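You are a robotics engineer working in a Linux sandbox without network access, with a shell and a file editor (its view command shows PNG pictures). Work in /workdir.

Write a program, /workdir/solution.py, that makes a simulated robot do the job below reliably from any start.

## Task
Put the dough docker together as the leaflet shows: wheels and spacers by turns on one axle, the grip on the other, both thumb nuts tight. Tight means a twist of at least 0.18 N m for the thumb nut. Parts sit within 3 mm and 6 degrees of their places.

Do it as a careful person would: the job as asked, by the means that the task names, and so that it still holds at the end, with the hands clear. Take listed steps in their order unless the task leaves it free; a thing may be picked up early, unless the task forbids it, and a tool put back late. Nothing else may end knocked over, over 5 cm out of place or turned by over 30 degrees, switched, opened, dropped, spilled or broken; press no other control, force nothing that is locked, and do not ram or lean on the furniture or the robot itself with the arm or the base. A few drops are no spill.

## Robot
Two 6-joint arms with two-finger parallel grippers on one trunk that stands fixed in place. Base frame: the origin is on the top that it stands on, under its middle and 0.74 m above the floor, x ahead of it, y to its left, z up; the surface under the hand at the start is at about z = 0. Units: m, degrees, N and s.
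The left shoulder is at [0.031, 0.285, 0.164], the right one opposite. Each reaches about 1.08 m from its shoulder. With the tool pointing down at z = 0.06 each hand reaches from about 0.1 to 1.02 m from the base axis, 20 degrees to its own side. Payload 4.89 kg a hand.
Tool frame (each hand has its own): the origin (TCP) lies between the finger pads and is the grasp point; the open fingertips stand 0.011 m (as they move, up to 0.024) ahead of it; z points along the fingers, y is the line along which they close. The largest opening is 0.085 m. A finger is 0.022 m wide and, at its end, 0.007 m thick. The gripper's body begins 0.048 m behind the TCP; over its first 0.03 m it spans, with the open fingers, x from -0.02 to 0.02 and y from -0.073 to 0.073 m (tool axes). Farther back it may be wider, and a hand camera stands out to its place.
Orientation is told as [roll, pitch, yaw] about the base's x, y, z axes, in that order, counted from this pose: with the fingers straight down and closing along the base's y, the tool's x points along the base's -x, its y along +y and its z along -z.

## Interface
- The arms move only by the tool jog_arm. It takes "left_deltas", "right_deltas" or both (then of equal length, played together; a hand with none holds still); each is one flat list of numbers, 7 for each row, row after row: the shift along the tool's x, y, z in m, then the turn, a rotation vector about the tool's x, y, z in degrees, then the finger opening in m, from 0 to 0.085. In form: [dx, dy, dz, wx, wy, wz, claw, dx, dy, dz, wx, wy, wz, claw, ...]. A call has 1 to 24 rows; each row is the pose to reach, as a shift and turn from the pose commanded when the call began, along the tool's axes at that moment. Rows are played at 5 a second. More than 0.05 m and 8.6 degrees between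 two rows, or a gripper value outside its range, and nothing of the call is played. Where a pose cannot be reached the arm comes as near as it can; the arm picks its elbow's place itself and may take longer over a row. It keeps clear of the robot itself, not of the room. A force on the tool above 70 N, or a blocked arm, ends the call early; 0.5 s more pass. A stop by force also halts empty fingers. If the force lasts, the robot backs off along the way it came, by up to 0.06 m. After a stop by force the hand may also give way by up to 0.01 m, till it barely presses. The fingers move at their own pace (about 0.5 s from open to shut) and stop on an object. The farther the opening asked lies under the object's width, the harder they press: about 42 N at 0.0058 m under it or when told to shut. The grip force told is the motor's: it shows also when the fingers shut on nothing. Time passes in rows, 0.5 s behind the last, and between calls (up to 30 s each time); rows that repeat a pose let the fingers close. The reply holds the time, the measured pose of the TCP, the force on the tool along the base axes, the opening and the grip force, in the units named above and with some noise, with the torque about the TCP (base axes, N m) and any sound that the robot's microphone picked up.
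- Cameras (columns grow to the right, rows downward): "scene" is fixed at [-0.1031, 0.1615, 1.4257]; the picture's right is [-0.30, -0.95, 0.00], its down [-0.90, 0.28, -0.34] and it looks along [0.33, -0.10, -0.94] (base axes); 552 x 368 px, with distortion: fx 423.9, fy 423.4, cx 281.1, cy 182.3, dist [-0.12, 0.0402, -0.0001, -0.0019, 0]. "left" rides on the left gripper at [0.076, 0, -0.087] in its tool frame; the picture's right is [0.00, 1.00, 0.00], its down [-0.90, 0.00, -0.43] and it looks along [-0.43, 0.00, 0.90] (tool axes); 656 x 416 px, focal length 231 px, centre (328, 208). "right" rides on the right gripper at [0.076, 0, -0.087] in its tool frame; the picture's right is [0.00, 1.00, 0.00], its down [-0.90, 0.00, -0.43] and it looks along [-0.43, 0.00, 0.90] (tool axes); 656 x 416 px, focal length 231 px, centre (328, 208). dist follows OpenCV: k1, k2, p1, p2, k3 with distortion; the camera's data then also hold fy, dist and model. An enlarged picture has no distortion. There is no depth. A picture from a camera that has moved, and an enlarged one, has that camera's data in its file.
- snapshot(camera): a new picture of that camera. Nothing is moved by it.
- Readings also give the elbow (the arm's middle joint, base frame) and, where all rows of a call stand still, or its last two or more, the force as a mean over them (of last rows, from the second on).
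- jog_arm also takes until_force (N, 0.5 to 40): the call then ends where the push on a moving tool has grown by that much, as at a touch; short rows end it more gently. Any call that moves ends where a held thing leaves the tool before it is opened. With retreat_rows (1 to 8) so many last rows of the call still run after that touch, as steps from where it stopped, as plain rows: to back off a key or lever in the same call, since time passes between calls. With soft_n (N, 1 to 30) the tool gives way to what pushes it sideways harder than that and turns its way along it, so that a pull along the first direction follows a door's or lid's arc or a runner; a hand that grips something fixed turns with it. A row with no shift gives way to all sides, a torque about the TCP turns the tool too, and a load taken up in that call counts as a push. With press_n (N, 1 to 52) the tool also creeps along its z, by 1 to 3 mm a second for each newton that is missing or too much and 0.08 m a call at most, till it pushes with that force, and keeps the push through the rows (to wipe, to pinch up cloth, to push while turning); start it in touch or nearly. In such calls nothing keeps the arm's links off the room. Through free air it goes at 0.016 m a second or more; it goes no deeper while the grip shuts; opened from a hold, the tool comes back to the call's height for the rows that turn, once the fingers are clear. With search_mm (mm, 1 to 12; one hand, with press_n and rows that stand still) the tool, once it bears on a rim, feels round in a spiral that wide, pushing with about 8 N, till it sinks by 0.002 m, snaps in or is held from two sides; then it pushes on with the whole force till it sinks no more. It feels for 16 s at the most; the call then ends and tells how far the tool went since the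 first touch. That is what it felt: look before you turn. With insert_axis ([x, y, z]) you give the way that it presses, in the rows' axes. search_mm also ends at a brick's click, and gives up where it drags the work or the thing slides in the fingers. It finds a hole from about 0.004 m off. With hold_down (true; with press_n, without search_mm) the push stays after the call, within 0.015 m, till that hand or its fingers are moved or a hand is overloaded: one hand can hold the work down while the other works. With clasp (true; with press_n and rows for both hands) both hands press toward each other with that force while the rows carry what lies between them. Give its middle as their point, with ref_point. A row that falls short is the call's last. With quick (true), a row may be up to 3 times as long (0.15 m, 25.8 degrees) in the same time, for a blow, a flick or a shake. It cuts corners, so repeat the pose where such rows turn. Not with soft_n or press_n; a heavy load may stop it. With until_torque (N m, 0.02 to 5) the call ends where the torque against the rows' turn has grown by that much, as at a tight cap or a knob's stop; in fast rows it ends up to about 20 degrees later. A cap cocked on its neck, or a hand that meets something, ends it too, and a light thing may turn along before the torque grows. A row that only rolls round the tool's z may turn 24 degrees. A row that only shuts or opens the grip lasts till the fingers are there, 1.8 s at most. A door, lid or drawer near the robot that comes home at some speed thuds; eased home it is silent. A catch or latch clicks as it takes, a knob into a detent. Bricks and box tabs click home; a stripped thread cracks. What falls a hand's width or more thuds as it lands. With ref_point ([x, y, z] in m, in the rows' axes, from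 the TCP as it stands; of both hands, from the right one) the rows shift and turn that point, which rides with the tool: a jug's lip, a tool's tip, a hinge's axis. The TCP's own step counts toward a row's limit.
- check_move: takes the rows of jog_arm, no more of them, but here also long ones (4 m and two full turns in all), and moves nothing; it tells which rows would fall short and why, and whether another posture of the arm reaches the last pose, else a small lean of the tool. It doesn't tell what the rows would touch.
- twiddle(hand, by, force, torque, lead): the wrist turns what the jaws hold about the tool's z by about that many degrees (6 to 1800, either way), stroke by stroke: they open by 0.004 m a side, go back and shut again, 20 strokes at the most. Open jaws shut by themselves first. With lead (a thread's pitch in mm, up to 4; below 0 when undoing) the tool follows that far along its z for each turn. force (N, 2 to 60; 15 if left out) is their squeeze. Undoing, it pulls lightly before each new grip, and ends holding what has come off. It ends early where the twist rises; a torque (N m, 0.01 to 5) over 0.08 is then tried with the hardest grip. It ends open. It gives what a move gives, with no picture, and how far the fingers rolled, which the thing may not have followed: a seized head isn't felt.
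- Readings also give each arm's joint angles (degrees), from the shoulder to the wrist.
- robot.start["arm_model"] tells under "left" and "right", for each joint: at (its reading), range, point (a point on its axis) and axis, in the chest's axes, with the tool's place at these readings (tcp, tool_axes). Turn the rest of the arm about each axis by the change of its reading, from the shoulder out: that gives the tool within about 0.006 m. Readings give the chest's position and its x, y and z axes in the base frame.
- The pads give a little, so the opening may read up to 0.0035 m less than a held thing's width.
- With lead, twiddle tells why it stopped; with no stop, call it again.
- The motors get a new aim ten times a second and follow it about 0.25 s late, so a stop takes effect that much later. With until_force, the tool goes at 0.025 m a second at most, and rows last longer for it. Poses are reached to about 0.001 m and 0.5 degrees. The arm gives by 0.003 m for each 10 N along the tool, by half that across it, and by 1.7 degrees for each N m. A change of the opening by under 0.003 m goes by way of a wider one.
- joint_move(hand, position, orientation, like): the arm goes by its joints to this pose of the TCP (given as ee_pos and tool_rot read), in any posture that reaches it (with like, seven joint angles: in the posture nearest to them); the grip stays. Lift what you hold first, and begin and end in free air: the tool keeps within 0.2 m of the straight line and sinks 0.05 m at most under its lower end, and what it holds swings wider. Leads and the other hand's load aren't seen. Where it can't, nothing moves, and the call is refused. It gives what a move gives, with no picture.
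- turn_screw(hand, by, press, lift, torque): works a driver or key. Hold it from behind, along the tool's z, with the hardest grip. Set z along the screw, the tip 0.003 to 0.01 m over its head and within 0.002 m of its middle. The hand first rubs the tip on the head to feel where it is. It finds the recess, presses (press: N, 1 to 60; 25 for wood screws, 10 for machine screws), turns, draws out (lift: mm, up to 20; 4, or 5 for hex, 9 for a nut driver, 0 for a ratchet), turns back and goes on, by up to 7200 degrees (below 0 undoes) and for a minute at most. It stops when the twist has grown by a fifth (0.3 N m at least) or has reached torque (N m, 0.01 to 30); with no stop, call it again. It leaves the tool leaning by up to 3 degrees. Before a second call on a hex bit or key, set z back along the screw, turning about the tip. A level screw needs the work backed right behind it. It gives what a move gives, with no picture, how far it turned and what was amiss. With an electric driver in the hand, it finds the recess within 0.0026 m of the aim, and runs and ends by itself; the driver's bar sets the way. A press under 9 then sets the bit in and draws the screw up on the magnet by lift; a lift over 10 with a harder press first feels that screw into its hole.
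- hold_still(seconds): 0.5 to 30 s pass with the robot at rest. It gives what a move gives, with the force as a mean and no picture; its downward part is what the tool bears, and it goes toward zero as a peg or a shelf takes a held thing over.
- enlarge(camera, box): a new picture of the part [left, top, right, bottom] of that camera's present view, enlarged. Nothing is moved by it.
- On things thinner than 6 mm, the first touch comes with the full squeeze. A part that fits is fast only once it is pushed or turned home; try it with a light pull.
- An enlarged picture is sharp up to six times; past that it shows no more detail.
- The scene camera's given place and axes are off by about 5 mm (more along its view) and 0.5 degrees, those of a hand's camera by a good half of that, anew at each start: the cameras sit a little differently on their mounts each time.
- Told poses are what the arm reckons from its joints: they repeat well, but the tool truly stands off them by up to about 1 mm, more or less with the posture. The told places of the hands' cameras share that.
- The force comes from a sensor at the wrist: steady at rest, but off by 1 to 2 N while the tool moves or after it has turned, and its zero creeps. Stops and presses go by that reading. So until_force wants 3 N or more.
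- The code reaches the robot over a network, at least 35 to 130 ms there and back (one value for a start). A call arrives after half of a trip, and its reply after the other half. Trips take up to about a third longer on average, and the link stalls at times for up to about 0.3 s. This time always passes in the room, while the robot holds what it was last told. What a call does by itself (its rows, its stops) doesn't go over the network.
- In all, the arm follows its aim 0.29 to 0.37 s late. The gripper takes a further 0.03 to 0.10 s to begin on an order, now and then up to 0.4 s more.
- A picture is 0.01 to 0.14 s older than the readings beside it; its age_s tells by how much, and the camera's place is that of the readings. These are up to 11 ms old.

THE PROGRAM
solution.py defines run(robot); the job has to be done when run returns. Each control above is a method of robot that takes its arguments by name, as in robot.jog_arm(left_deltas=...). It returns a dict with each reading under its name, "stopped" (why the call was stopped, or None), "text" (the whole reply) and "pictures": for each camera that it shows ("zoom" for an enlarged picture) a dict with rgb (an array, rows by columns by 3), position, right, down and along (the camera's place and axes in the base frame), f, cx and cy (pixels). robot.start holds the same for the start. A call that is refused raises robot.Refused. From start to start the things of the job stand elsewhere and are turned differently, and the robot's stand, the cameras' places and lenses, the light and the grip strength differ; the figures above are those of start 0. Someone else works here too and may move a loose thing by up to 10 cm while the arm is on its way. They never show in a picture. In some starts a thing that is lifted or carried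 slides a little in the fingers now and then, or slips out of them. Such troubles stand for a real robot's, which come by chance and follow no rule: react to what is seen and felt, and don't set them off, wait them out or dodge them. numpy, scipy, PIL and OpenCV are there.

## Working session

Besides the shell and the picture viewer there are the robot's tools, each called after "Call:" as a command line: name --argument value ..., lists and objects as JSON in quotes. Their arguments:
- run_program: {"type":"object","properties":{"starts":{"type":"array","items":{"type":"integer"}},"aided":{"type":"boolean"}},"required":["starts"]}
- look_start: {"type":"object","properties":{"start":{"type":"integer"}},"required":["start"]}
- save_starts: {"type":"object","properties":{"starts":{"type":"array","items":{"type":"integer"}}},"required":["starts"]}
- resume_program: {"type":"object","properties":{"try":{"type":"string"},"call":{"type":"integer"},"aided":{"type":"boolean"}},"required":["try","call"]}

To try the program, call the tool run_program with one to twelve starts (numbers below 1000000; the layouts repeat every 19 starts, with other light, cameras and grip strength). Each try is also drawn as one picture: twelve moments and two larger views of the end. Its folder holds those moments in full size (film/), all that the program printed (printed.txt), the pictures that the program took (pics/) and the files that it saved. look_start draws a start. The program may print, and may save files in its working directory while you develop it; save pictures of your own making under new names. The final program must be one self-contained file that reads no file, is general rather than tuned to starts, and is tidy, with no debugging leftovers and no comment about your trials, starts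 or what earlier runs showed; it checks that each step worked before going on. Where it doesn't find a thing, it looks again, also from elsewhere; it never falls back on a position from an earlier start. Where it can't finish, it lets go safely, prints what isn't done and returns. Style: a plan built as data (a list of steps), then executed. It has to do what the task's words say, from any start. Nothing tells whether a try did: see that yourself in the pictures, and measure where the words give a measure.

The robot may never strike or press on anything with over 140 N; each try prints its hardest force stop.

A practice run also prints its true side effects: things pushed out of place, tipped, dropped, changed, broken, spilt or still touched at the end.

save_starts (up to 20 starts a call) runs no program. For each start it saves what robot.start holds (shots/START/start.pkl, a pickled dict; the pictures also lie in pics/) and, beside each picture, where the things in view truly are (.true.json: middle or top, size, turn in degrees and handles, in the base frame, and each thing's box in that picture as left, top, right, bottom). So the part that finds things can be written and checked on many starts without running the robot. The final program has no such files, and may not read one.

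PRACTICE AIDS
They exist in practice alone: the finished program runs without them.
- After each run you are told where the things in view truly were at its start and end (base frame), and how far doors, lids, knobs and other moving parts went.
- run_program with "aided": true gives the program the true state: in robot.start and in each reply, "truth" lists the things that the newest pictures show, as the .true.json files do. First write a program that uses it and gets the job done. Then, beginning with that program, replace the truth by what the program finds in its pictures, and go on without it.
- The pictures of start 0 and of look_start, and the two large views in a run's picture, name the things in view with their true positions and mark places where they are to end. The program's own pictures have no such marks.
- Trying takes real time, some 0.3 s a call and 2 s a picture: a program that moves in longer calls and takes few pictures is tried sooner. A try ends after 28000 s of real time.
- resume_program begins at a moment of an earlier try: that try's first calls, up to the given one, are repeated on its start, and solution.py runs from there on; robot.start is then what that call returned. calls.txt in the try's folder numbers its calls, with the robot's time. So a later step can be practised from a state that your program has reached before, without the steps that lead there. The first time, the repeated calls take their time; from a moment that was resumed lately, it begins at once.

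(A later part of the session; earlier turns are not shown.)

Call:
run_program --starts '[58]' --aided true

```text
start 58: the program ran to its end; ended at 62 s after 21 calls; force stops 0; side effects: none; picture: runs/018_start58/film.png
truly, at the start (base frame, m): docker frame middle [0.215, 0.055, 0.063], turned 164.0 degrees; spiked wheel middle [0.235, 0.356, 0.016], turned 176.0 degrees; spacer middle [0.163, -0.107, 0.01], turned -64.0 degrees; spiked wheel middle [0.125, 0.208, 0.008], turned 49.0 degrees; spacer middle [0.221, -0.166, 0.019], turned -88.0 degrees; spiked wheel middle [0.352, 0.252, 0.02], turned 114.0 degrees; spacer middle [0.113, -0.171, 0.007], turned 168.0 degrees; spiked wheel middle [0.313, 0.158, 0.02], turned -123.0 degrees; wooden grip middle [0.404, -0.25, 0.064], turned 17.0 degrees; side plate middle [0.391, -0.147, 0.027], turned -88.0 degrees; thumb nut middle [0.333, -0.073, 0.02], turned 83.0 degrees; thumb nut middle [0.282, -0.173, 0.02], turned 8.0 degrees; drying board middle [0.306, -0.165, 0.019], turned -88.0 degrees; dough docker leaflet middle [0.554, 0.039, 0.133], turned -88.0 degrees; rack foot middle [0.595, 0.45, 0.013], turned -90.0 degrees; drying board middle [0.291, 0.237, 0.006], turned -99.0 degrees
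truly, at the end (base frame, m): docker frame middle [0.215, 0.055, 0.063], turned 164.0 degrees; spacer middle [0.163, -0.107, 0.01], turned -64.0 degrees; spiked wheel middle [0.125, 0.208, 0.008], turned 49.0 degrees; spacer middle [0.221, -0.166, 0.019], turned -88.0 degrees; spiked wheel middle [0.352, 0.252, 0.02], turned 114.0 degrees; spacer middle [0.113, -0.171, 0.007], turned 168.0 degrees; spiked wheel middle [0.313, 0.158, 0.02], turned -123.0 degrees; side plate middle [0.391, -0.147, 0.027], turned -88.0 degrees; thumb nut middle [0.333, -0.073, 0.02], turned 83.0 degrees; thumb nut middle [0.282, -0.173, 0.02], turned 8.0 degrees; drying board middle [0.306, -0.165, 0.019], turned -88.0 degrees; dough docker leaflet middle [0.554, 0.039, 0.133], turned -88.0 degrees; drying board middle [0.291, 0.237, 0.006], turned -99.0 degrees; rack foot middle [0.595, 0.45, 0.013], turned -90.0 degrees
start 13.8 q6 -157 [2.4 3.6 0.2] [-0.4   0.3   0.28]
rolled {} 17.2 q6 143 [-2.1 -3.6 -0.7] [ 0.39 -0.28 -0.22]
still 18.3 q6 143 [-2.1 -3.  -0.5] [ 0.31 -0.29 -0.22]
back 21.6 q6 -157 [2.3 4.5 0.5] [-0.52  0.27  0.31]
rolled {'until_torque': 0.15} 25.0 q6 143 [-5.5 -7.1 -1.3] [ 0.75 -0.73 -0.53]
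still 26.1 q6 143 [-5.4 -7.2 -1.2] [ 0.78 -0.69 -0.53]
back 29.4 q6 -157 [-0.1  0.2  0. ] [ 0.    0.01 -0.03]
60 30.6 q6 -96 [-0.4 -0.3  0.2] [ 0.06 -0.04 -0.03]
60 31.9 q6 -36 [-0.4 -1.  -0.2] [ 0.1  -0.06 -0.12]
60 33.2 q6 23 [-2.2 -3.4 -0.8] [ 0.42 -0.26 -0.23]
60 34.4 q6 83 [-3.8 -5.5 -0.6] [ 0.61 -0.47 -0.4 ]
60 35.7 q6 143 [-5.5 -7.4 -1.4] [ 0.83 -0.72 -0.53]
touch 45.1 q6 27 [0.2 0.2 0.8] [-0.04 -0.04  0.04]
[359.8 -19.8  25.9]
search 62.4 q6 27 [-1.2  2.6  4.3] [0.   0.09 0.03]
[361.6 -21.   25.7] 3, -0.9]
right_ft_force: [-1.2, 2.6, 4.3]
right_mean force: [-0.04, -0.36, 5.94]
right_ft_torque: [0.0, 0.09, 0.03]
right_opening: 0.0
right_grasp_force: 27.6
right_joint angles: [29.8, 26.2, 0.0, 106.5, 106.1, 75.0, 27.1]
right_elbow: [0.2193, -0.3211, 0.545]
right joints allow a turn about the tool's z of: [140.0, -200.0]
the right tool went since the first touch: [0.0019, -0.0011, 0.0]
chest position: [0.0002, 0.0, 0.1641]
chest axes: [[1.0, 0.0, 0.0001], [0.0, 1.0, 0.0], [-0.0001, 0.0, 1.0]]
```

```bash
cd /workdir && cat mk.sh && wc -l src/*.py && cat src/j_job.py
```

```text
#!/bin/bash
# mk.sh [final] | mk.sh dev [RUNDIR DONE] [STEPS]
cd /workdir
if [ "$1" = final ]; then cat src/[a-w]_*.py > solution.py; else
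cat src/[a-x]_*.py > solution.py
if [ -n "$2" ] && [ "$2" != - ]; then python3 - "$2" "$3" >> solution.py <<'P'
import sys,pickle,zlib,base64
st=pickle.load(open(sys.argv[1]+'/dev.pkl','rb'))['states'][int(sys.argv[2])]
print('RESUME =',repr(base64.b64encode(zlib.compress(pickle.dumps(st))).decode())); print('resume at call',st['call'],file=sys.stderr)
P
fi
[ -n "$4" ] && echo "STEPS = $4" >> solution.py
fi
python3 -c "import ast;ast.parse(open('solution.py').read())" && wc -l solution.py
   147 src/a_kin.py
   151 src/b_solids.py
   160 src/c_shapes.py
   155 src/d_view.py
    53 src/e_calibrate.py
   231 src/f_find.py
   112 src/g_arms.py
   335 src/h_plan.py
   112 src/i_scene.py
   438 src/j_job.py
    44 src/k_run.py
   138 src/x_dev.py
  2076 total


# ---------------------------------------------------------------- the job

PITCH, THREAD = MM, 6 * MM  # a nut takes the thread this far above its seat
SNUG, TIGHT, TWIST = 0.1, 0.22, 0.3  # N m; a thumb nut is tight from 0.18 on


def first(options, count=12):
    return itertools.islice(options, count)


class Job:
    def __init__(self, robot, plan):
        self.arms, self.scene, self.plan = Arms(robot), None, plan
        self.held = dict.fromkeys(HANDS)  # a part in the tool's axes
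        self.taken = None  # the last grasp
        self.failed = []  # poses of the tool that did not work
        self.stale = True

    # ---- getting about

    def space(self, hand, *but):
        return Space(hand, self.scene.solids(*but), self.arms.joints(OTHER[hand]))

    def width(self, hand):
        return self.held[hand].shape.width if self.held[hand] else self.arms.claw[hand]

    def go(self, hand, goal, beyond=()):
        """Move to a pose on a clear way, if there is one and the poses beyond it are in reach too."""
        path = self.space(hand).way(self.arms.pose(hand), goal, self.width(hand), self.held[hand])
        while path:
            leg, path = path[:ROWS_PER_CALL - 1], path[ROWS_PER_CALL - 1:]
            if not self.arms.reaches(hand, [*leg[3::4], leg[-1], *(() if path else beyond)]):
                return False
            self.arms.follow(hand, leg)
        return path is not None

    def parks(self, hand):
        space = self.space(hand)
        return sorted((pose_of(hand, *spot) for spot in PARKS), key=lambda pose: -min(space.room([pose], WIDE), 2 * AMPLE))

    def park(self, hand):
        parks = self.parks(hand)
        if self.arms.pose(hand).gap(parks[0])[0] > 0.01 and not any(self.go(hand, pose) for pose in parks):
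            raise Setback(f"the {hand} hand finds no way aside")

    def space_when_parked(self, hand, *but):
        return Space(hand, self.scene.solids(*but), joints_for(OTHER[hand], self.parks(OTHER[hand])[0]))

    # ---- looking

    def look(self, hand, points=None):
        view = self.arms.view(hand, points)
        view.screens += finger_boxes(self.arms.pose(OTHER[hand]), self.arms.opening(OTHER[hand]))
        if self.held[hand]:
            view.screens += Thing(self.held[hand].shape, view.tool @ self.held[hand].pose).solids()
        return view

    def go_and_face(self, hand, target, points, unlike=(), near=None):
        """Move to where the camera sees the points round a target."""
        joints = self.arms.joints(hand) if near is None else joints_for(hand, near)
        options = lookouts(self.space(hand), joints, target, points, self.width(hand), self.held[hand], unlike)
        if not any(self.go(hand, pose) for pose in first(options)):
            raise Setback(f"the {hand} hand finds no place to look from")

    def first_survey(self):
        """Both hands look over the table together; the same pictures tell where the cameras sit and the leaflet stands."""
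        views = {hand: [] for hand in HANDS}
        for spot in SURVEY:
            ends = {hand: (self.arms.pose(hand), pose_of(hand, *spot)) for hand in HANDS}
            count = max(len(along_joints(hand, *ends[hand])) for hand in HANDS)
            stop = self.arms.play({hand: along_joints(hand, *ends[hand], count) + [ends[hand][1]] for hand in HANDS})
            if stop:
                raise Setback(f"the survey was stopped: {stop}")
            for hand in HANDS:
                views[hand].append(self.look(hand))
        points = {}
        for hand in HANDS:
            self.arms.mount[hand], points[hand] = calibrate(views[hand])
        self.scene = Scene(backdrop(np.vstack(list(points.values()))))
        return sum(views.values(), [])

    def tour(self, spots):
        """Pictures from those of the spots that the hands can get to, one hand after the other."""
        views = []
        for hand in HANDS:
            self.park(OTHER[hand])
            views += [self.look(hand) for spot in spots if self.go(hand, pose_of(hand, *spot))]
        return views

    def survey(self):
        """Find all that is still needed, and look from further places if something is missing."""
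        needed = [step.part for step in self.plan if not self.scene or step not in self.scene.fitted]
        wanted = {shape: needed.count(shape) - sum(bool(held and held.shape is shape) for held in self.held.values())
                  for shape in (GRIP, PLATE, WHEEL, SPACER, NUT)}
        views = self.tour(SURVEY) if self.scene else self.first_survey()
        if not self.scene.take_stock(views, wanted):
            self.scene.take_stock(views + self.tour(FURTHER), wanted)
        if not self.scene.docker:
            raise Lost("the frame was not found")
        self.stale = False

    def inspect(self, hand, part):
        """Look at a loose part closely from two sides."""
        top = part.pose.p + (abs(part.axis[2]) * part.shape.height / 2 + 0.002) * UP
        views = []
        for _ in range(2):
            self.go_and_face(hand, top, top + part.shape.size * np.array(SPIKES), [view.camera.p - top for view in views])
            if not views:
                self.scene.check_tall(self.look(hand))
            views.append(self.look(hand, surroundings(part, 0.012)))
        found, score = locate(part, views, self.scene.solids(part))
        if score < SURE:
            raise Lost(f"the {part.shape.name} is not where it was")
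        part.pose = found.pose
        return views

    def look_at_docker(self, hand, step):
        corners = itertools.product((-0.085, 0.085), (-0.035, 0.035), (step.seat, STUD_TOP))
        return self.look(hand, self.scene.docker.pose.out(list(corners)))

    def see_docker(self, hand, step, near):
        """Measure the docker's pose from a place near a pose of the tool; returns the picture."""
        target = at_height(self.scene.place(step).p, STUD_TOP)
        tops = self.scene.docker.pose.out([[x, y, STUD_TOP + 0.003] for x in (-0.068, 0, 0.068) for y in (-0.02, 0.02)])
        views = []
        for _ in range(3):
            self.go_and_face(hand, target, tops, [view.camera.p - target for view in views], near)
            views.append(self.look_at_docker(hand, step))
            if self.scene.track(views, ends=(0,) if self.scene.fitted else (0, 180)):
                return views[-1]
        raise Setback("the frame is not in sight")

    def see_held(self, hand):
        """Measure how the part lies between the fingers."""
        held = self.held[hand]
        view = self.arms.view(hand, self.arms.pose(hand).out(surroundings(held)))
        found, score = locate_in_hand(held, view)
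        if score < LIKELY:
            self.put_back(hand)
            raise Lost(f"the {held.shape.name} does not lie in the hand as it should")
        self.held[hand] = found
        return found

    def see_on_axle(self, hand, step):
        """Measure how a step's part sits on its axle."""
        self.scene.note(step, None)
        views = []
        for _ in range(2):
            part = Thing(step.part, self.scene.docker.pose @ step.seated().pose)
            top = part.pose.p + (step.part.height / 2 + 0.002) * UP
            if views or angle(self.arms.pose(hand).R[:, 2], -UP) > 20:
                self.go_and_face(hand, top, top + step.part.width / 2 * np.array(SPIKES), [UP] + [view.camera.p - top for view in views])
            views.append(self.look_at_docker(hand, step))
            self.scene.track(views, part.solids())
            found, score = locate_on_axle(Thing(step.part, self.scene.docker.pose @ step.seated().pose), views, self.scene.solids())
            if score > SURE:
                break
        if score < LIKELY:
            raise Lost(f"the {step.part.name} is not on the frame")
        local = self.scene.docker.pose.inverse() @ found.pose
        self.scene.note(step, step.seated(local.p[2] - step.seated().pose.p[2], bearing(local.R[:, 0]) if step.part is NUT else 0))

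    # ---- taking a part

    def grasps(self, hand, part, sequel):
        """Grasps of a loose part; sequel gives the ways to go on from a grasp, each with its cost."""
        space, joints, costs = self.space_when_parked(hand, part), self.arms.joints(hand), {}

        def bonus(grasp):
            key = tuple(np.round(grasp.held.pose.R[:, 0 if part.shape is PLATE else 2], 1))
            if key not in costs:
                costs[key] = next(sequel(space, joints, grasp), [None])[0]
            shyness = sum(4 for pose in self.failed if np.all(np.less(pose.gap(grasp.tool), (0.02, 25))))
            return costs[key] and costs[key] + shyness

        return (grasp for _, grasp in grasps(space, joints, part, bonus))

    def grasps_for(self, hand, part, step):
        """Grasps after which a part can be set on its place."""
        return self.grasps(hand, part, lambda space, joints, grasp: settings(space, joints, grasp.held, self.scene.place(step), step.seat))

    def choose(self, step):
        """A hand and a loose part for a step: the flattest part that a hand on its side can take and set on, if any."""
        def awkwardness(choice):
            hand, part = choice
            return max(0, -SIDE[hand] * part.pose.p[1]) + 0.1 * (1 - abs(part.axis[2]))

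        choices = sorted(((hand, part) for part in self.scene.loose if part.shape is step.part for hand in HANDS), key=awkwardness)
        if not choices:
            raise Lost(f"no {step.part.name} was found")
        return next((choice for choice in choices if any(self.grasps_for(*choice, step))), choices[0])

    def take(self, step):
        """Get a part for a step into a hand; one that can't be set on from where it lies is laid elsewhere first."""
        for _ in range(3):
            hand, part = self.choose(step)
            self.park(OTHER[hand])
            self.arms.claw[hand] = WIDE
            views = self.inspect(hand, part)
            if self.pick(hand, part, views, self.grasps_for(hand, part, step)):
                return hand
            self.lay_elsewhere(hand, part, views)
        raise Setback(f"no way to take a {step.part.name}")

    def lay_elsewhere(self, hand, part, views):
        spots = free_spots(self.scene.solids(part), part.shape.size + 0.022)[:3]
        if not self.pick(hand, part, views, self.grasps(hand, part, lambda *grasp: layings(*grasp, spots))):
            raise Setback(f"no way to grasp the {part.shape.name}")
        for _, tool in first(layings(self.space(hand), self.arms.joints(hand), self.taken, spots)):
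            if self.go(hand, tool.shifted(0.05 * UP), [tool]):
                return self.set_down(hand, tool)
        self.put_back(hand)

    def pick(self, hand, part, views, options):
        """Take up an inspected part by the first of the grasps that the hand gets to; returns whether there was one."""
        for grasp in first(options):
            self.arms.claw[hand] = grasp.opening
            if self.go(hand, backed_off(grasp.tool, APPROACH), [grasp.tool, grasp.tool.shifted(grasp.lift[-1])]):
                break
        else:
            return False
        self.failed.append(grasp.tool)
        solids, view = self.scene.solids(part), self.look(hand, surroundings(part))
        found = settle(part, views + [view], solids)
        if match(found, [view], solids) < LIKELY:
            raise Lost(f"the {part.shape.name} has been moved")
        grasp.tool = found.pose @ part.pose.inverse() @ grasp.tool
        self.reach_for(hand, part.shape, grasp.tool)
        self.shut_on(hand, part.shape, grasp.tool)
        self.scene.loose.remove(part)
        self.held[hand], self.taken = Thing(part.shape, self.arms.pose(hand).inverse() @ grasp.tool @ grasp.held.pose), grasp
        self.arms.follow(hand, along_line(self.arms.pose(hand), grasp.tool.shifted(grasp.lift[0]), 0.008)
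                         + [grasp.tool.shifted(shift) for shift in grasp.lift[1:]])
        self.failed.pop()
        return True

    def reach_for(self, hand, shape, tool):
        """Bring the open fingers round a part."""
        self.arms.line(hand, backed_off(tool, 0.022))
        if self.arms.feel(hand, tool, 6) and self.arms.pose(hand).gap(tool)[0] > 2 * MM:
            raise Lost(f"the fingers met something on their way to the {shape.name}")

    def shut_on(self, hand, shape, tool):
        self.arms.line(hand, tool)
        opening = self.arms.claw[hand]
        self.arms.set_claw(hand, SHUT)
        if not self.grips(hand, shape):
            self.arms.set_claw(hand, opening)
            raise Lost(f"the fingers did not shut on the {shape.name}")

    def grips(self, hand, shape):
        return abs(self.arms.opening(hand) - shape.width) < 3.5 * MM

    def let_go(self, hand, shape):
        """Open the fingers a little and draw them off."""
        self.held[hand] = None
        self.arms.set_claw(hand, shape.width + 0.01)
        self.arms.line(hand, backed_off(self.arms.pose(hand), APPROACH), 0.015)

    def set_down(self, hand, tool):
        """Lower the held part from above a pose of the tool till it touches, and leave it there."""
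        held = self.held[hand]
        if not self.arms.feel(hand, tool.shifted(8 * MM * UP), 5):
            self.arms.feel(hand, tool.shifted(-2 * MM * UP), 5, 2 * MM)
        self.scene.loose.append(Thing(held.shape, self.arms.pose(hand) @ held.pose))
        self.let_go(hand, held.shape)

    def put_back(self, hand):
        """Set the held part down where it was taken."""
        tool, lift = self.taken.tool, self.taken.lift
        if self.go(hand, tool.shifted(lift[-1])):
            self.arms.line(hand, tool.shifted(lift[0]), 0.015)
            self.set_down(hand, tool)

    # ---- putting a part on

    def setting(self, hand, step):
        """Ways to lower the held part on the step's place."""
        options = settings(self.space(hand), self.arms.joints(hand), self.held[hand], self.scene.place(step), step.seat)
        options = [choice for _, choice in first(options, 6)]
        if not options:
            self.put_back(hand)
            raise Setback(f"no way to set the {step.part.name} on")
        return options

    def hover(self, hand, step):
        """Bring the held part right over its place; returns that place and how low the part can be taken."""
        place, _ = self.setting(hand, step)[0]
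        view = self.see_docker(hand, step, tool_for(self.held[hand], place, HOVER))
        for place, lowest in self.setting(hand, step):
            if self.go(hand, tool_for(self.held[hand], place, HOVER), [tool_for(self.held[hand], place, lowest)]):
                break
        else:
            raise Setback(f"no way to bring the {step.part.name} over its place")
        self.see_held(hand)
        self.scene.track([view, self.look_at_docker(hand, step)])
        seen = self.scene.place(step)
        return seen if step.part is PLATE else Pose(seen.p, place.R), lowest

    def lower(self, hand, place, lowest, passed):
        """Lower the held part till it touches; if its underside has not passed a height by then, feel round for the way."""
        held = self.held[hand]

        def bottom():
            return (self.arms.pose(hand) @ held.pose).p[2] - held.shape.height / 2

        for height in (HOVER - 4 * MM, STUD_TOP + 2 * MM):
            self.arms.line(hand, tool_for(held, place, height))
        self.arms.feel(hand, tool_for(held, place, lowest - MM), 5, np.clip((STUD_TOP - lowest) / 20, MM, 3 * MM))
        if bottom() > passed:
            self.arms.search(hand)
        if bottom() > passed:
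            raise Setback(f"the {held.shape.name} caught at {bottom() / MM:.0f} mm")

    def put_on(self, step, excess=0.0):
        """Take a part and set it on the frame, where it comes to rest so far above its seat."""
        hand = next((hand for hand in HANDS if self.held[hand]), None) or self.take(step)
        self.park(OTHER[hand])
        place, lowest = self.hover(hand, step)
        self.lower(hand, place, lowest, max(step.seat + excess + 1.5 * MM, THREADED + 4 * MM))
        self.let_go(hand, step.part)
        self.see_on_axle(hand, step)

    def slide_on(self, step):
        if step not in self.scene.fitted:
            self.put_on(step)
        if abs(self.scene.excess(step)) > 2.5 * MM:
            raise Setback(f"the {step.part.name} is not on its seat")
        self.scene.note(step, step.seated())

    # ---- screwing a nut on

    def screw_on(self, step):
        if step not in self.scene.fitted:
            self.put_on(step, THREAD)
        brace = next(other for other in self.plan if other.axle != step.axle)
        team = self.hold_frame(step, brace)
        self.go_over_nut(step, team)
        self.see_on_axle(team.hand, step)
        self.go_over_nut(step, team)
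        tight = self.run_down(step, team)
        self.let_go(team.hand, NUT)
        self.see_on_axle(team.hand, step)
        self.park(team.hand)
        self.let_go(OTHER[team.hand], brace.part)
        if not tight or self.scene.excess(step) > 2 * MM:
            raise Setback("the nut is not tight yet")
        self.scene.note(step, step.seated())

    def on_nut(self, step, yaw):
        """The pose of the upright tool with its pads on the nut's rim."""
        nut = self.scene.docker.pose @ self.scene.fitted[step].pose
        return Pose(nut.p + (fingertip(NUT.width) - 2 * MM) * UP, tool_down(yaw))

    def over_nut(self, step, team):
        return [backed_off(self.on_nut(step, yaw), APPROACH) for yaw in np.linspace(team.first_yaw, team.last_yaw, 4)]

    def go_over_nut(self, step, team):
        self.arms.claw[team.hand] = HOLDS[NUT].opening
        if not any(self.go(team.hand, pose) for pose in self.over_nut(step, team)):
            raise Setback("no way to the nut")

    def hold_frame(self, step, brace):
        """Take hold of the part of another step, so that the frame can't turn with a nut and the other hand gets to that."""
        spaces = {hand: self.space_when_parked(hand) for hand in HANDS}
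        joints = {hand: self.arms.joints(hand) for hand in HANDS}
        point, post = self.on_nut(step, 0).p - self.scene.excess(step) * UP, self.scene.place(brace).p
        for team in first(teamworks(spaces, joints, point, post, brace.part), 30):
            helper = OTHER[team.hand]
            space = Space(team.hand, self.scene.solids(), joints_for(helper, team.hold))
            if any(space.way(self.parks(team.hand)[0], pose, HOLDS[NUT].opening) for pose in self.over_nut(step, team)):
                self.park(team.hand)
                self.arms.claw[helper] = HOLDS[brace.part].opening
                if self.go(helper, backed_off(team.hold, APPROACH), [team.hold]):
                    break
        else:
            raise Setback("no way to hold the frame while the nut is turned")
        self.scene.check_tall(self.look(helper))
        self.reach_for(helper, brace.part, team.hold)
        self.shut_on(helper, brace.part, team.hold)
        return team

    def run_down(self, step, team):
        """Turn a nut stroke by stroke, slowly once it is snug; returns whether it came tight."""
        hand, flats = team.hand, bearing((self.scene.docker.pose @ self.scene.fitted[step].pose).R[:, 0]) + 15
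        yaw = team.last_yaw + (bearing(-self.arms.pose(hand).R[:, 0]) - team.last_yaw + 10) % 360 - 10
        self.reach_for(hand, NUT, self.on_nut(step, yaw))
        total, snug, tight = 0, False, False
        while not tight and total < 360 * (THREAD / PITCH + 3):
            self.arms.claw[hand] = HOLDS[NUT].opening
            start = team.first_yaw - (team.first_yaw - flats) % 30
            self.arms.roll(hand, yaw - start, wait=4)
            self.shut_on(hand, NUT, self.on_nut(step, start))
            sweep = min(start - team.last_yaw, 300)
            if snug:
                tight, snug = self.wring(hand, sweep), False
            else:
                snug = bool(self.arms.roll(hand, sweep, wait=1, sink=PITCH * sweep / 360, until_torque=SNUG))
            turned = (start - bearing(-self.arms.pose(hand).R[:, 0]) + 15) % 360 - 15
            yaw = flats = start - turned
            total += max(turned, 30)
            self.scene.note(step, step.seated(max(self.scene.excess(step) - PITCH * turned / 360, 0)))
        return tight

    def wring(self, hand, sweep):
        """Turn on in small steps till the twist is ample or the fingers slip; returns whether it was enough."""
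        zero, twists = self.arms.read(hand, "ft_torque")[2], [0]
        while twists[-1] < TWIST and 3 * len(twists) < min(sweep, 60):
            self.arms.roll(hand, 3)
            twists.append(self.arms.read(hand, "ft_torque")[2] - zero)
        return max(twists) > TIGHT

    # ---- when things go wrong

    def withdraw(self):
        """Raise the hands clear of the parts, and note what they have lost."""
        for hand in HANDS:
            if self.held[hand] and not self.grips(hand, self.held[hand].shape):
                self.held[hand], self.stale = None, True
                self.arms.claw[hand] = WIDE
            tool = self.arms.pose(hand)
            if not self.held[hand] and tool.p[2] < 0.16:
                self.arms.set_claw(hand, min(max(self.arms.claw[hand], self.arms.opening(hand) + 0.01 * (self.arms.claw[hand] == SHUT)), WIDE))
                tool = backed_off(tool, APPROACH)
                self.arms.line(hand, tool, 0.015)
            if underside(tool, self.held[hand]) < HOVER:
                self.arms.line(hand, tool.shifted((HOVER - underside(tool, self.held[hand])) * UP), 0.015)

    def finish(self):
        """Set down what the hands hold, and move them aside."""
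        self.withdraw()
        for hand in HANDS:
            if self.held[hand]:
                self.put_back(hand)
        for hand in HANDS:
            self.park(hand)
```

```bash
cd /workdir && cat src/k_run.py src/x_dev.py src/g_arms.py
```

```text
# ---------------------------------------------------------------- the plan

TRIES = 6


def build_plan():
    """The leaflet's steps, in its order."""
    plan, height = [], BASE_TOP
    for part in (WHEEL, SPACER) * 3 + (WHEEL,):
        plan.append(Step("slide_on", part, "wheel axle", height))
        height += part.height
    plan += [Step("slide_on", GRIP, "grip axle", BASE_TOP), Step("slide_on", PLATE, "axles", SHOULDER)]
    return plan + [Step("screw_on", NUT, axle, SHOULDER + PLATE.height) for axle in AXLES]


def carry_out(job, step, robot):
    """Try a step till it has worked; returns whether it has."""
    for attempt in range(TRIES):
        try:
            if attempt:
                job.withdraw()
            if job.stale:
                job.survey()
            getattr(job, step.action)(step)
            return True
        except (Setback, robot.Refused) as trouble:
            print(f"{step}: {trouble}")
            job.stale |= isinstance(trouble, Lost)
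    return False


def run(robot):
    plan = build_plan()
    job, todo = Job(robot, plan), list(plan)
    while todo and carry_out(job, todo[0], robot):
        print(f"done, {todo.pop(0)}")
    try:
        job.finish()
    except (Setback, robot.Refused) as trouble:
        print(f"the hands could not be moved aside: {trouble}")
    for step in todo:
        print(f"NOT done, {step}")


# ======== development only
import pickle, time, traceback, base64, zlib, sys
np.set_printoptions(suppress=True, linewidth=200, precision=1)
DEV = dict(calls=0, log=[], states={}, robot=None, truth=[], clock=0.0)
SHAPES = dict(wheel=WHEEL, spacer=SPACER, nut=NUT, grip=GRIP, plate=PLATE, frame=FRAME, board=BOARD, peg=PEG_BOARD)
TRUE_NAMES = {'wheel': 'spiked wheel', 'spacer': 'spacer', 'nut': 'thumb nut', 'grip': 'wooden grip', 'side plate': 'side plate', 'frame': 'docker frame', 'docker': 'docker frame'}
import builtins
def say(*a):
    with open('log.txt', 'a') as f: builtins.print(f"[{DEV['calls']} {DEV['clock']:.0f}s]", *a, file=f)
def told(*a):
    say('>>>', *a)
    if not str(a[0]).startswith('done'): builtins.print(DEV['calls'], *a)
class Counted:
    def __init__(s, r): s.r = r; s.start = r.start; s.Refused = r.Refused
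    def __getattr__(s, k):
        f = getattr(s.r, k)
        def g(**kw):
            DEV['calls'] += 1
            out = f(**kw); DEV['clock'] = out.get('clock', DEV['clock'])
            if out.get('truth'): DEV['truth'] = out['truth']
            if k == 'check_move' and any('fall short' in key and val for key, val in out.items()): say('CHECK', out['text'][:600])
            if out.get('stopped') and 'until_force' not in kw and 'until_torque' not in kw: say('STOP', out['stopped'][:150])
            return out
        return g
def plain(x):
    if isinstance(x, Pose): return ('Pose', x.p, x.R)
    if isinstance(x, Thing): return ('Thing', plain(x.shape), plain(x.pose))
    if isinstance(x, Shape): return ('Shape', next((k for k, v in SHAPES.items() if v is x), 'docker'))
    if isinstance(x, Box): return ('Box', plain(x.pose), x.low, x.high)
    if isinstance(x, Cylinder): return ('Cylinder', plain(x.pose), x.radius, x.low, x.high)
    if isinstance(x, View): return ('View', DEV.setdefault('ids', {}).get(id(x.rgb)), x.focus, x.centre, plain(x.tool), plain(x.mount), x.opening, plain(x.screens))
    if isinstance(x, (list, tuple)): return ('list', [plain(v) for v in x])
    if isinstance(x, dict): return ('dict', [(plain(k), plain(v)) for k, v in x.items()])
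    return ('raw', x)
def unplain(x, pics=None):
    k = x[0]; u = lambda v: unplain(v, pics)
    if k == 'Pose': return Pose(x[1], x[2])
    if k == 'Thing': return Thing(u(x[1]), u(x[2]))
    if k == 'Shape': return SHAPES.get(x[1], FRAME)
    if k == 'Box': return Box(u(x[1]), x[2], x[3])
    if k == 'Cylinder': return Cylinder(u(x[1]), *x[2:])
    if k == 'View':
        v = View(dict(rgb=pics(x[1]), f=x[2], cx=x[3][0] + .5, cy=x[3][1] + .5), u(x[4]), u(x[5]), x[6]); v.screens = u(x[7]); v.call = x[1]; return v
    if k == 'list': return [u(v) for v in x[1]]
    if k == 'dict': return {(tuple(u(a)) if a[0] == 'list' else u(a)): u(b) for a, b in x[1]}
    return x[1]
def off_truth(thing):
    T = [t for t in DEV['truth'] if t['name'] == TRUE_NAMES.get(thing.shape.name)]
    if not T: return ''
    p = thing.pose.p + (0.0625 * UP if thing.shape.stands else 0)
    t = min(T, key=lambda t: np.linalg.norm(p - t['centre']))
    return f"err {(p - t['centre']) * 1000} ttilt {t['tilt']}"
def tell(thing): return f"{thing.shape.name} {thing.pose.p * 1000} tilt {angle(thing.axis, UP):.0f} yaw {bearing(thing.pose.R[:, 0]):.1f}"
def record(kind, **kw):
    job = DEV.get('job')
    DEV['log'].append(dict(kind=kind, call=DEV['calls'], truth=DEV['truth'], fitted=plain(list(job.scene.fitted.values()) if job and job.scene else []), **{k: plain(v) for k, v in kw.items()}))
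def hook(owner, name, after):
    f = owner[name] if isinstance(owner, dict) else getattr(owner, name)
    def g(*a, **k):
        out = f(*a, **k); after(out, *a, **k); return out
    if isinstance(owner, dict): owner[name] = g
    else: setattr(owner, name, g)
def h_view(v, *a, **k):
    DEV.setdefault('keep', []).append(v.rgb); DEV.setdefault('ids', {})[id(v.rgb)] = DEV['calls']
def h_stock(sure, scene, views, wanted):
    record('stock', views=views, things=[*scene.boards, *([scene.docker] if scene.docker else []), *scene.loose], furniture=scene.furniture)
    say('stock', sure, ' '.join(f"{t.shape.name[:2]}({t.pose.p[0]*1000:.0f},{t.pose.p[1]*1000:.0f},{t.pose.p[2]*1000:.0f})" for t in [scene.docker, *scene.loose] if t))
def h_inspect(views, job, hand, part):
    solids = job.scene.solids(part); record('inspect', views=views, thing=part, solids=solids)
    say('inspect', hand, tell(part), f'm {match(part, views, solids):.2f}', off_truth(part))
def h_docker(ok, scene, views, covers=(), ends=()):
    d = scene.docker; solids = scene.solids(d) + list(covers); record('docker', views=views, thing=d, solids=solids)
    say('docker', len(views), d.pose.p * 1000, f'yaw {bearing(d.pose.R[:, 0]):.1f} n {len(views[-1].outline(d, solids)[0])} m {match(d, views[-1:], solids):.2f}', off_truth(d))
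def h_hand(out, held, view):
    record('hand', views=[view.at_hand()], thing=out[0], before=held, solids=[])
    say('in hand', 'shift', (out[0].pose.p - held.pose.p) * 1000, 'turn', Rot.from_matrix(out[0].pose.R @ held.pose.R.T).as_rotvec(degrees=True), f'm {out[1]:.2f}')
def h_axle(out, part, views, solids):
    record('axle', views=views, thing=out[0], before=part, solids=solids)
    say('on axle', (out[0].pose.p - part.pose.p) * 1000, f'tilt {angle(out[0].axis, UP):.1f} m {out[1]:.2f}')
def h_take(hand, job, step):
    say('took', hand, f'lean {angle(job.held[hand].axis, -UP):.0f} from vertical {angle(job.taken.tool.R[:, 2], -UP):.0f} opening {job.arms.opening(hand)*1000:.1f} grip {job.arms.read(hand, "grasp_force")}')
def h_feel(touch, arms, hand, goal, *a):
    job = DEV['job']; held = job.held[hand]
    if held:
        P = arms.pose(hand) @ held.pose
        say(f'felt down to {(P.p[2] - held.shape.height / 2)*1000:.1f} short', (arms.pose(hand).p - goal.p) * 1000, 'F', arms.read(hand, 'ft_force'), 'touch' if touch else '')
    elif touch: say('felt something', (arms.pose(hand).p - goal.p) * 1000, 'F', arms.read(hand, 'ft_force'))
def h_search(_, arms, hand):
    held = DEV['job'].held[hand]; P = arms.pose(hand) @ held.pose
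    say(f'SEARCH to {(P.p[2] - held.shape.height / 2)*1000:.1f}', P.p * 1000, 'F', arms.read(hand, 'ft_force'), {k: v for k, v in arms.readings.items() if not k.startswith(('left_', 'right_', 'chest', 'text', 'pictures', 'truth'))})
def h_team(team, job, step, brace):
    h = OTHER[team.hand]; say('team', team.hand, team.first_yaw, team.last_yaw, 'hold', team.hold.p * 1000, f'v {angle(team.hold.R[:, 2], -UP):.0f} open {job.arms.opening(h)*1000:.1f} F', job.arms.read(h, 'ft_force'))
def snapshot_state(job):
    s = job.scene
    return dict(furniture=plain(s.furniture), boards=plain(s.boards), loose=plain(s.loose), docker=plain(s.docker.pose), fitted=plain({job.plan.index(k): v for k, v in s.fitted.items()}), mount=plain(job.arms.mount), claw=dict(job.arms.claw), offsets={h: list(v) for h, v in job.arms.offsets.items()})
RESUME = None
def install():
    globals()['print'] = told
    hook(Arms, 'view', h_view); hook(Scene, 'take_stock', h_stock); hook(Job, 'inspect', h_inspect); hook(Scene, 'track', h_docker)
    hook(globals(), 'locate_in_hand', h_hand); hook(globals(), 'locate_on_axle', h_axle); hook(Job, 'take', h_take); hook(Arms, 'feel', h_feel); hook(Arms, 'search', h_search); hook(Job, 'hold_frame', h_team)
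    def h_init(_, job, robot, plan):
        DEV['job'] = job
        if RESUME:
            st = pickle.loads(zlib.decompress(base64.b64decode(RESUME))); s = job.scene = Scene([]); DEV['calls'] += st['call']
            s.furniture, s.boards, s.loose, s.fitted = (unplain(st[k]) for k in ('furniture', 'boards', 'loose', 'fitted'))
            s.fitted = {plan[k]: v for k, v in s.fitted.items()}; s.docker = Thing(assembled(s.fitted.values()), unplain(st['docker']))
            job.arms.mount = unplain(st['mount']); job.arms.claw = st['claw']; job.arms.offsets = st['offsets']; job.stale = False
            job.arms.robot.start = dict(pictures={h: dict(rgb=np.zeros((416, 656, 3)), f=st['focus'][h]) for h in HANDS})
        DEV['done'] = DEV['first'] = st['done'] if RESUME else 0
    hook(Job, '__init__', h_init)
    def h_step(ok, job, step, robot):
        if ok:
            DEV['done'] += 1
            DEV['states'][DEV['done']] = dict(snapshot_state(job), call=DEV['calls'], done=DEV['done'], focus={h: job.arms.robot.start['pictures'][h]['f'] for h in HANDS})
    hook(globals(), 'carry_out', h_step)
    inner = carry_out
    def limited(job, step, robot):
        k = job.plan.index(step)
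        if k < DEV['first']: return True
        if STEPS and k >= DEV['first'] + STEPS: raise SystemExit
        return inner(job, step, robot)
    globals()['carry_out'] = limited
    def h_roll(stop, arms, hand, degrees, **k):
        if True:
            P = arms.pose(hand); say(f"roll {degrees:.0f}", 'other F', arms.read(OTHER[hand], 'ft_force'), P.p * 1000, f'yaw {bearing(-P.R[:, 0]):.1f} F', arms.read(hand, 'ft_force'), 'T', (arms.read(hand, 'ft_torque') * 100).round(), f'open {arms.opening(hand)*1000:.1f}', 'STOP' if stop else '',
              [(t['name'][:2], t['centre'], t['yaw']) for t in DEV['truth'] if t['name'] == 'docker frame' or (t['name'] == 'thumb nut' and np.linalg.norm(P.p - t['centre']) < .04)] or '')
    hook(Arms, 'roll', h_roll)
STEPS = None
final_run = run
def run(robot):
    install(); t = time.time()
    try: final_run(Counted(robot))
    except SystemExit: pass
    except Exception: told(traceback.format_exc())
    told(f'end after {DEV.get("done")} steps; sim {DEV["clock"]:.0f} cpu {time.process_time():.0f} real {time.time() - t:.0f}')
    pickle.dump(dict(log=DEV['log'], states=DEV['states']), open('dev.pkl', 'wb'))


# ---------------------------------------------------------------- moving the arms

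WIDE, SHUT = 0.085, 0.0
ROWS_PER_CALL = 22  # they turn the tool by less than half a turn


def along_line(start, end, step=0.04):
    distance, degrees = start.gap(end)
    count = int(max(1, np.ceil(distance / step), np.ceil(degrees / 8)))
    return [start.toward(end, k / count) for k in range(1, count + 1)]


def along_joints(hand, start, end, count=1):
    """At least count poses, each a row's length from the last, on which the joints turn evenly."""
    first, last = joints_for(hand, start, 10), joints_for(hand, end)
    while first is not None and last is not None:
        poses = [forward(hand, q) for q in np.linspace(first, last, count + 1)]
        longest = np.max([np.divide(a.gap(b), (0.042, 8.0)) for a, b in zip(poses, poses[1:])])
        if longest <= 1:
            return poses[1:]
        count = int(np.ceil(count * longest))
    return None


class Arms:
    """The two arms with their cameras, told by poses in the base frame."""

    def __init__(self, robot):
        self.robot = robot
        self.readings = robot.hold_still(seconds=0.5)
        self.claw = {hand: WIDE for hand in HANDS}
        self.mount = {hand: CAMERA_MOUNT for hand in HANDS}
        self.offsets = {hand: [] for hand in HANDS}

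    def read(self, hand, name):
        return np.array(self.readings[f"{hand}_{name}"], float)

    def pose(self, hand):
        return Pose(self.read(hand, "ee_pos"), Rot.from_euler("xyz", self.read(hand, "tool_rot"), degrees=True).as_matrix() @ DOWN)

    def joints(self, hand):
        return np.delete(self.read(hand, "joint angles"), 2)

    def opening(self, hand):
        return float(self.read(hand, "opening"))

    def rows(self, hand, start, poses):
        steps = [start.inverse() @ pose for pose in poses]
        return [float(x) for step in steps for x in (*step.p, *Rot.from_matrix(step.R).as_rotvec(degrees=True), self.claw[hand])]

    def play(self, paths, **options):
        """Move one hand or both through equally many poses; returns why they were stopped, if they were."""
        for k in range(0, len(next(iter(paths.values()))), ROWS_PER_CALL):
            deltas = {f"{hand}_deltas": self.rows(hand, path[k - 1] if k else self.pose(hand), path[k:k + ROWS_PER_CALL])
                      for hand, path in paths.items()}
            self.readings = self.robot.jog_arm(**deltas, **options)
            if self.readings["stopped"]:
                return self.readings["stopped"]
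        return None

    def follow(self, hand, path):
        """Move through free air, and come to rest."""
        stop = self.play({hand: path + path[-1:]})
        if stop:
            raise Setback(f"the {hand} hand was stopped: {stop}")

    def line(self, hand, goal, step=0.04):
        self.follow(hand, along_line(self.pose(hand), goal, step))

    def feel(self, hand, goal, force, step=0.005):
        """Move slowly toward a pose; returns whether a touch ended the move."""
        return bool(self.play({hand: along_line(self.pose(hand), goal, step) + [goal]}, until_force=force))

    def roll(self, hand, degrees, wait=0, sink=0.0, **options):
        """Turn the tool about its own axis, after some rows in which it may sink; returns why it was stopped, if it was."""
        angles = [0] * wait + list(np.linspace(0, degrees, int(np.ceil(abs(degrees) / 24)) + 1)[1:])
        rows = [float(x) for a in angles for x in (0, 0, sink, 0, 0, a, self.claw[hand])]
        self.readings = self.robot.jog_arm(**{f"{hand}_deltas": rows}, **options)
        return self.readings["stopped"]

    def search(self, hand):
        """Press down lightly and feel round in a small spiral till the tool sinks."""
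        down = [float(x) for x in -UP @ self.pose(hand).R]
        self.play({hand: [self.pose(hand)] * 2}, press_n=6, search_mm=2, insert_axis=down)

    def set_claw(self, hand, opening):
        self.claw[hand] = opening
        self.play({hand: [self.pose(hand)]})

    def reaches(self, hand, poses):
        """Whether the robot, too, finds that the hand gets to these poses one after the other."""
        reply = self.robot.check_move(**{f"{hand}_deltas": self.rows(hand, self.pose(hand), poses)})
        return not reply.get(f"{hand} hand would fall short")

    def view(self, hand, points=None):
        """A picture from the hand's camera, enlarged so far that it still holds the points."""
        if points is None:
            picture = self.robot.snapshot(camera=hand)["pictures"][hand]
        else:
            whole = self.robot.start["pictures"][hand]
            size, local = np.array(whole["rgb"].shape[1::-1]), (self.pose(hand) @ self.mount[hand]).into(points)
            pixels = np.clip(size / 2 + whole["f"] * local[:, :2] / np.maximum(local[:, 2:], 0.01), 0, size)
            half = size / 2 * np.clip((np.ptp(pixels, axis=0) / size).max(), 0.2, 1)
            centre = np.clip((pixels.min(axis=0) + pixels.max(axis=0)) / 2, half, size - half)
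            box = [int(round(x)) for x in (*(centre - half), *(centre + half))]
            picture = self.robot.enlarge(camera=hand, box=box)["pictures"]["zoom"]
        axes = Rot.from_matrix(np.column_stack([picture["right"], picture["down"], picture["along"]])).as_matrix()
        tool = Pose(np.array(picture["position"]), axes) @ CAMERA_MOUNT.inverse()
        self.offsets[hand].append(self.pose(hand).p - tool.p)  # the camera's told place is off by a fixed shift
        return View(picture, tool.shifted(np.median(self.offsets[hand], axis=0)), self.mount[hand], self.opening(hand))
```

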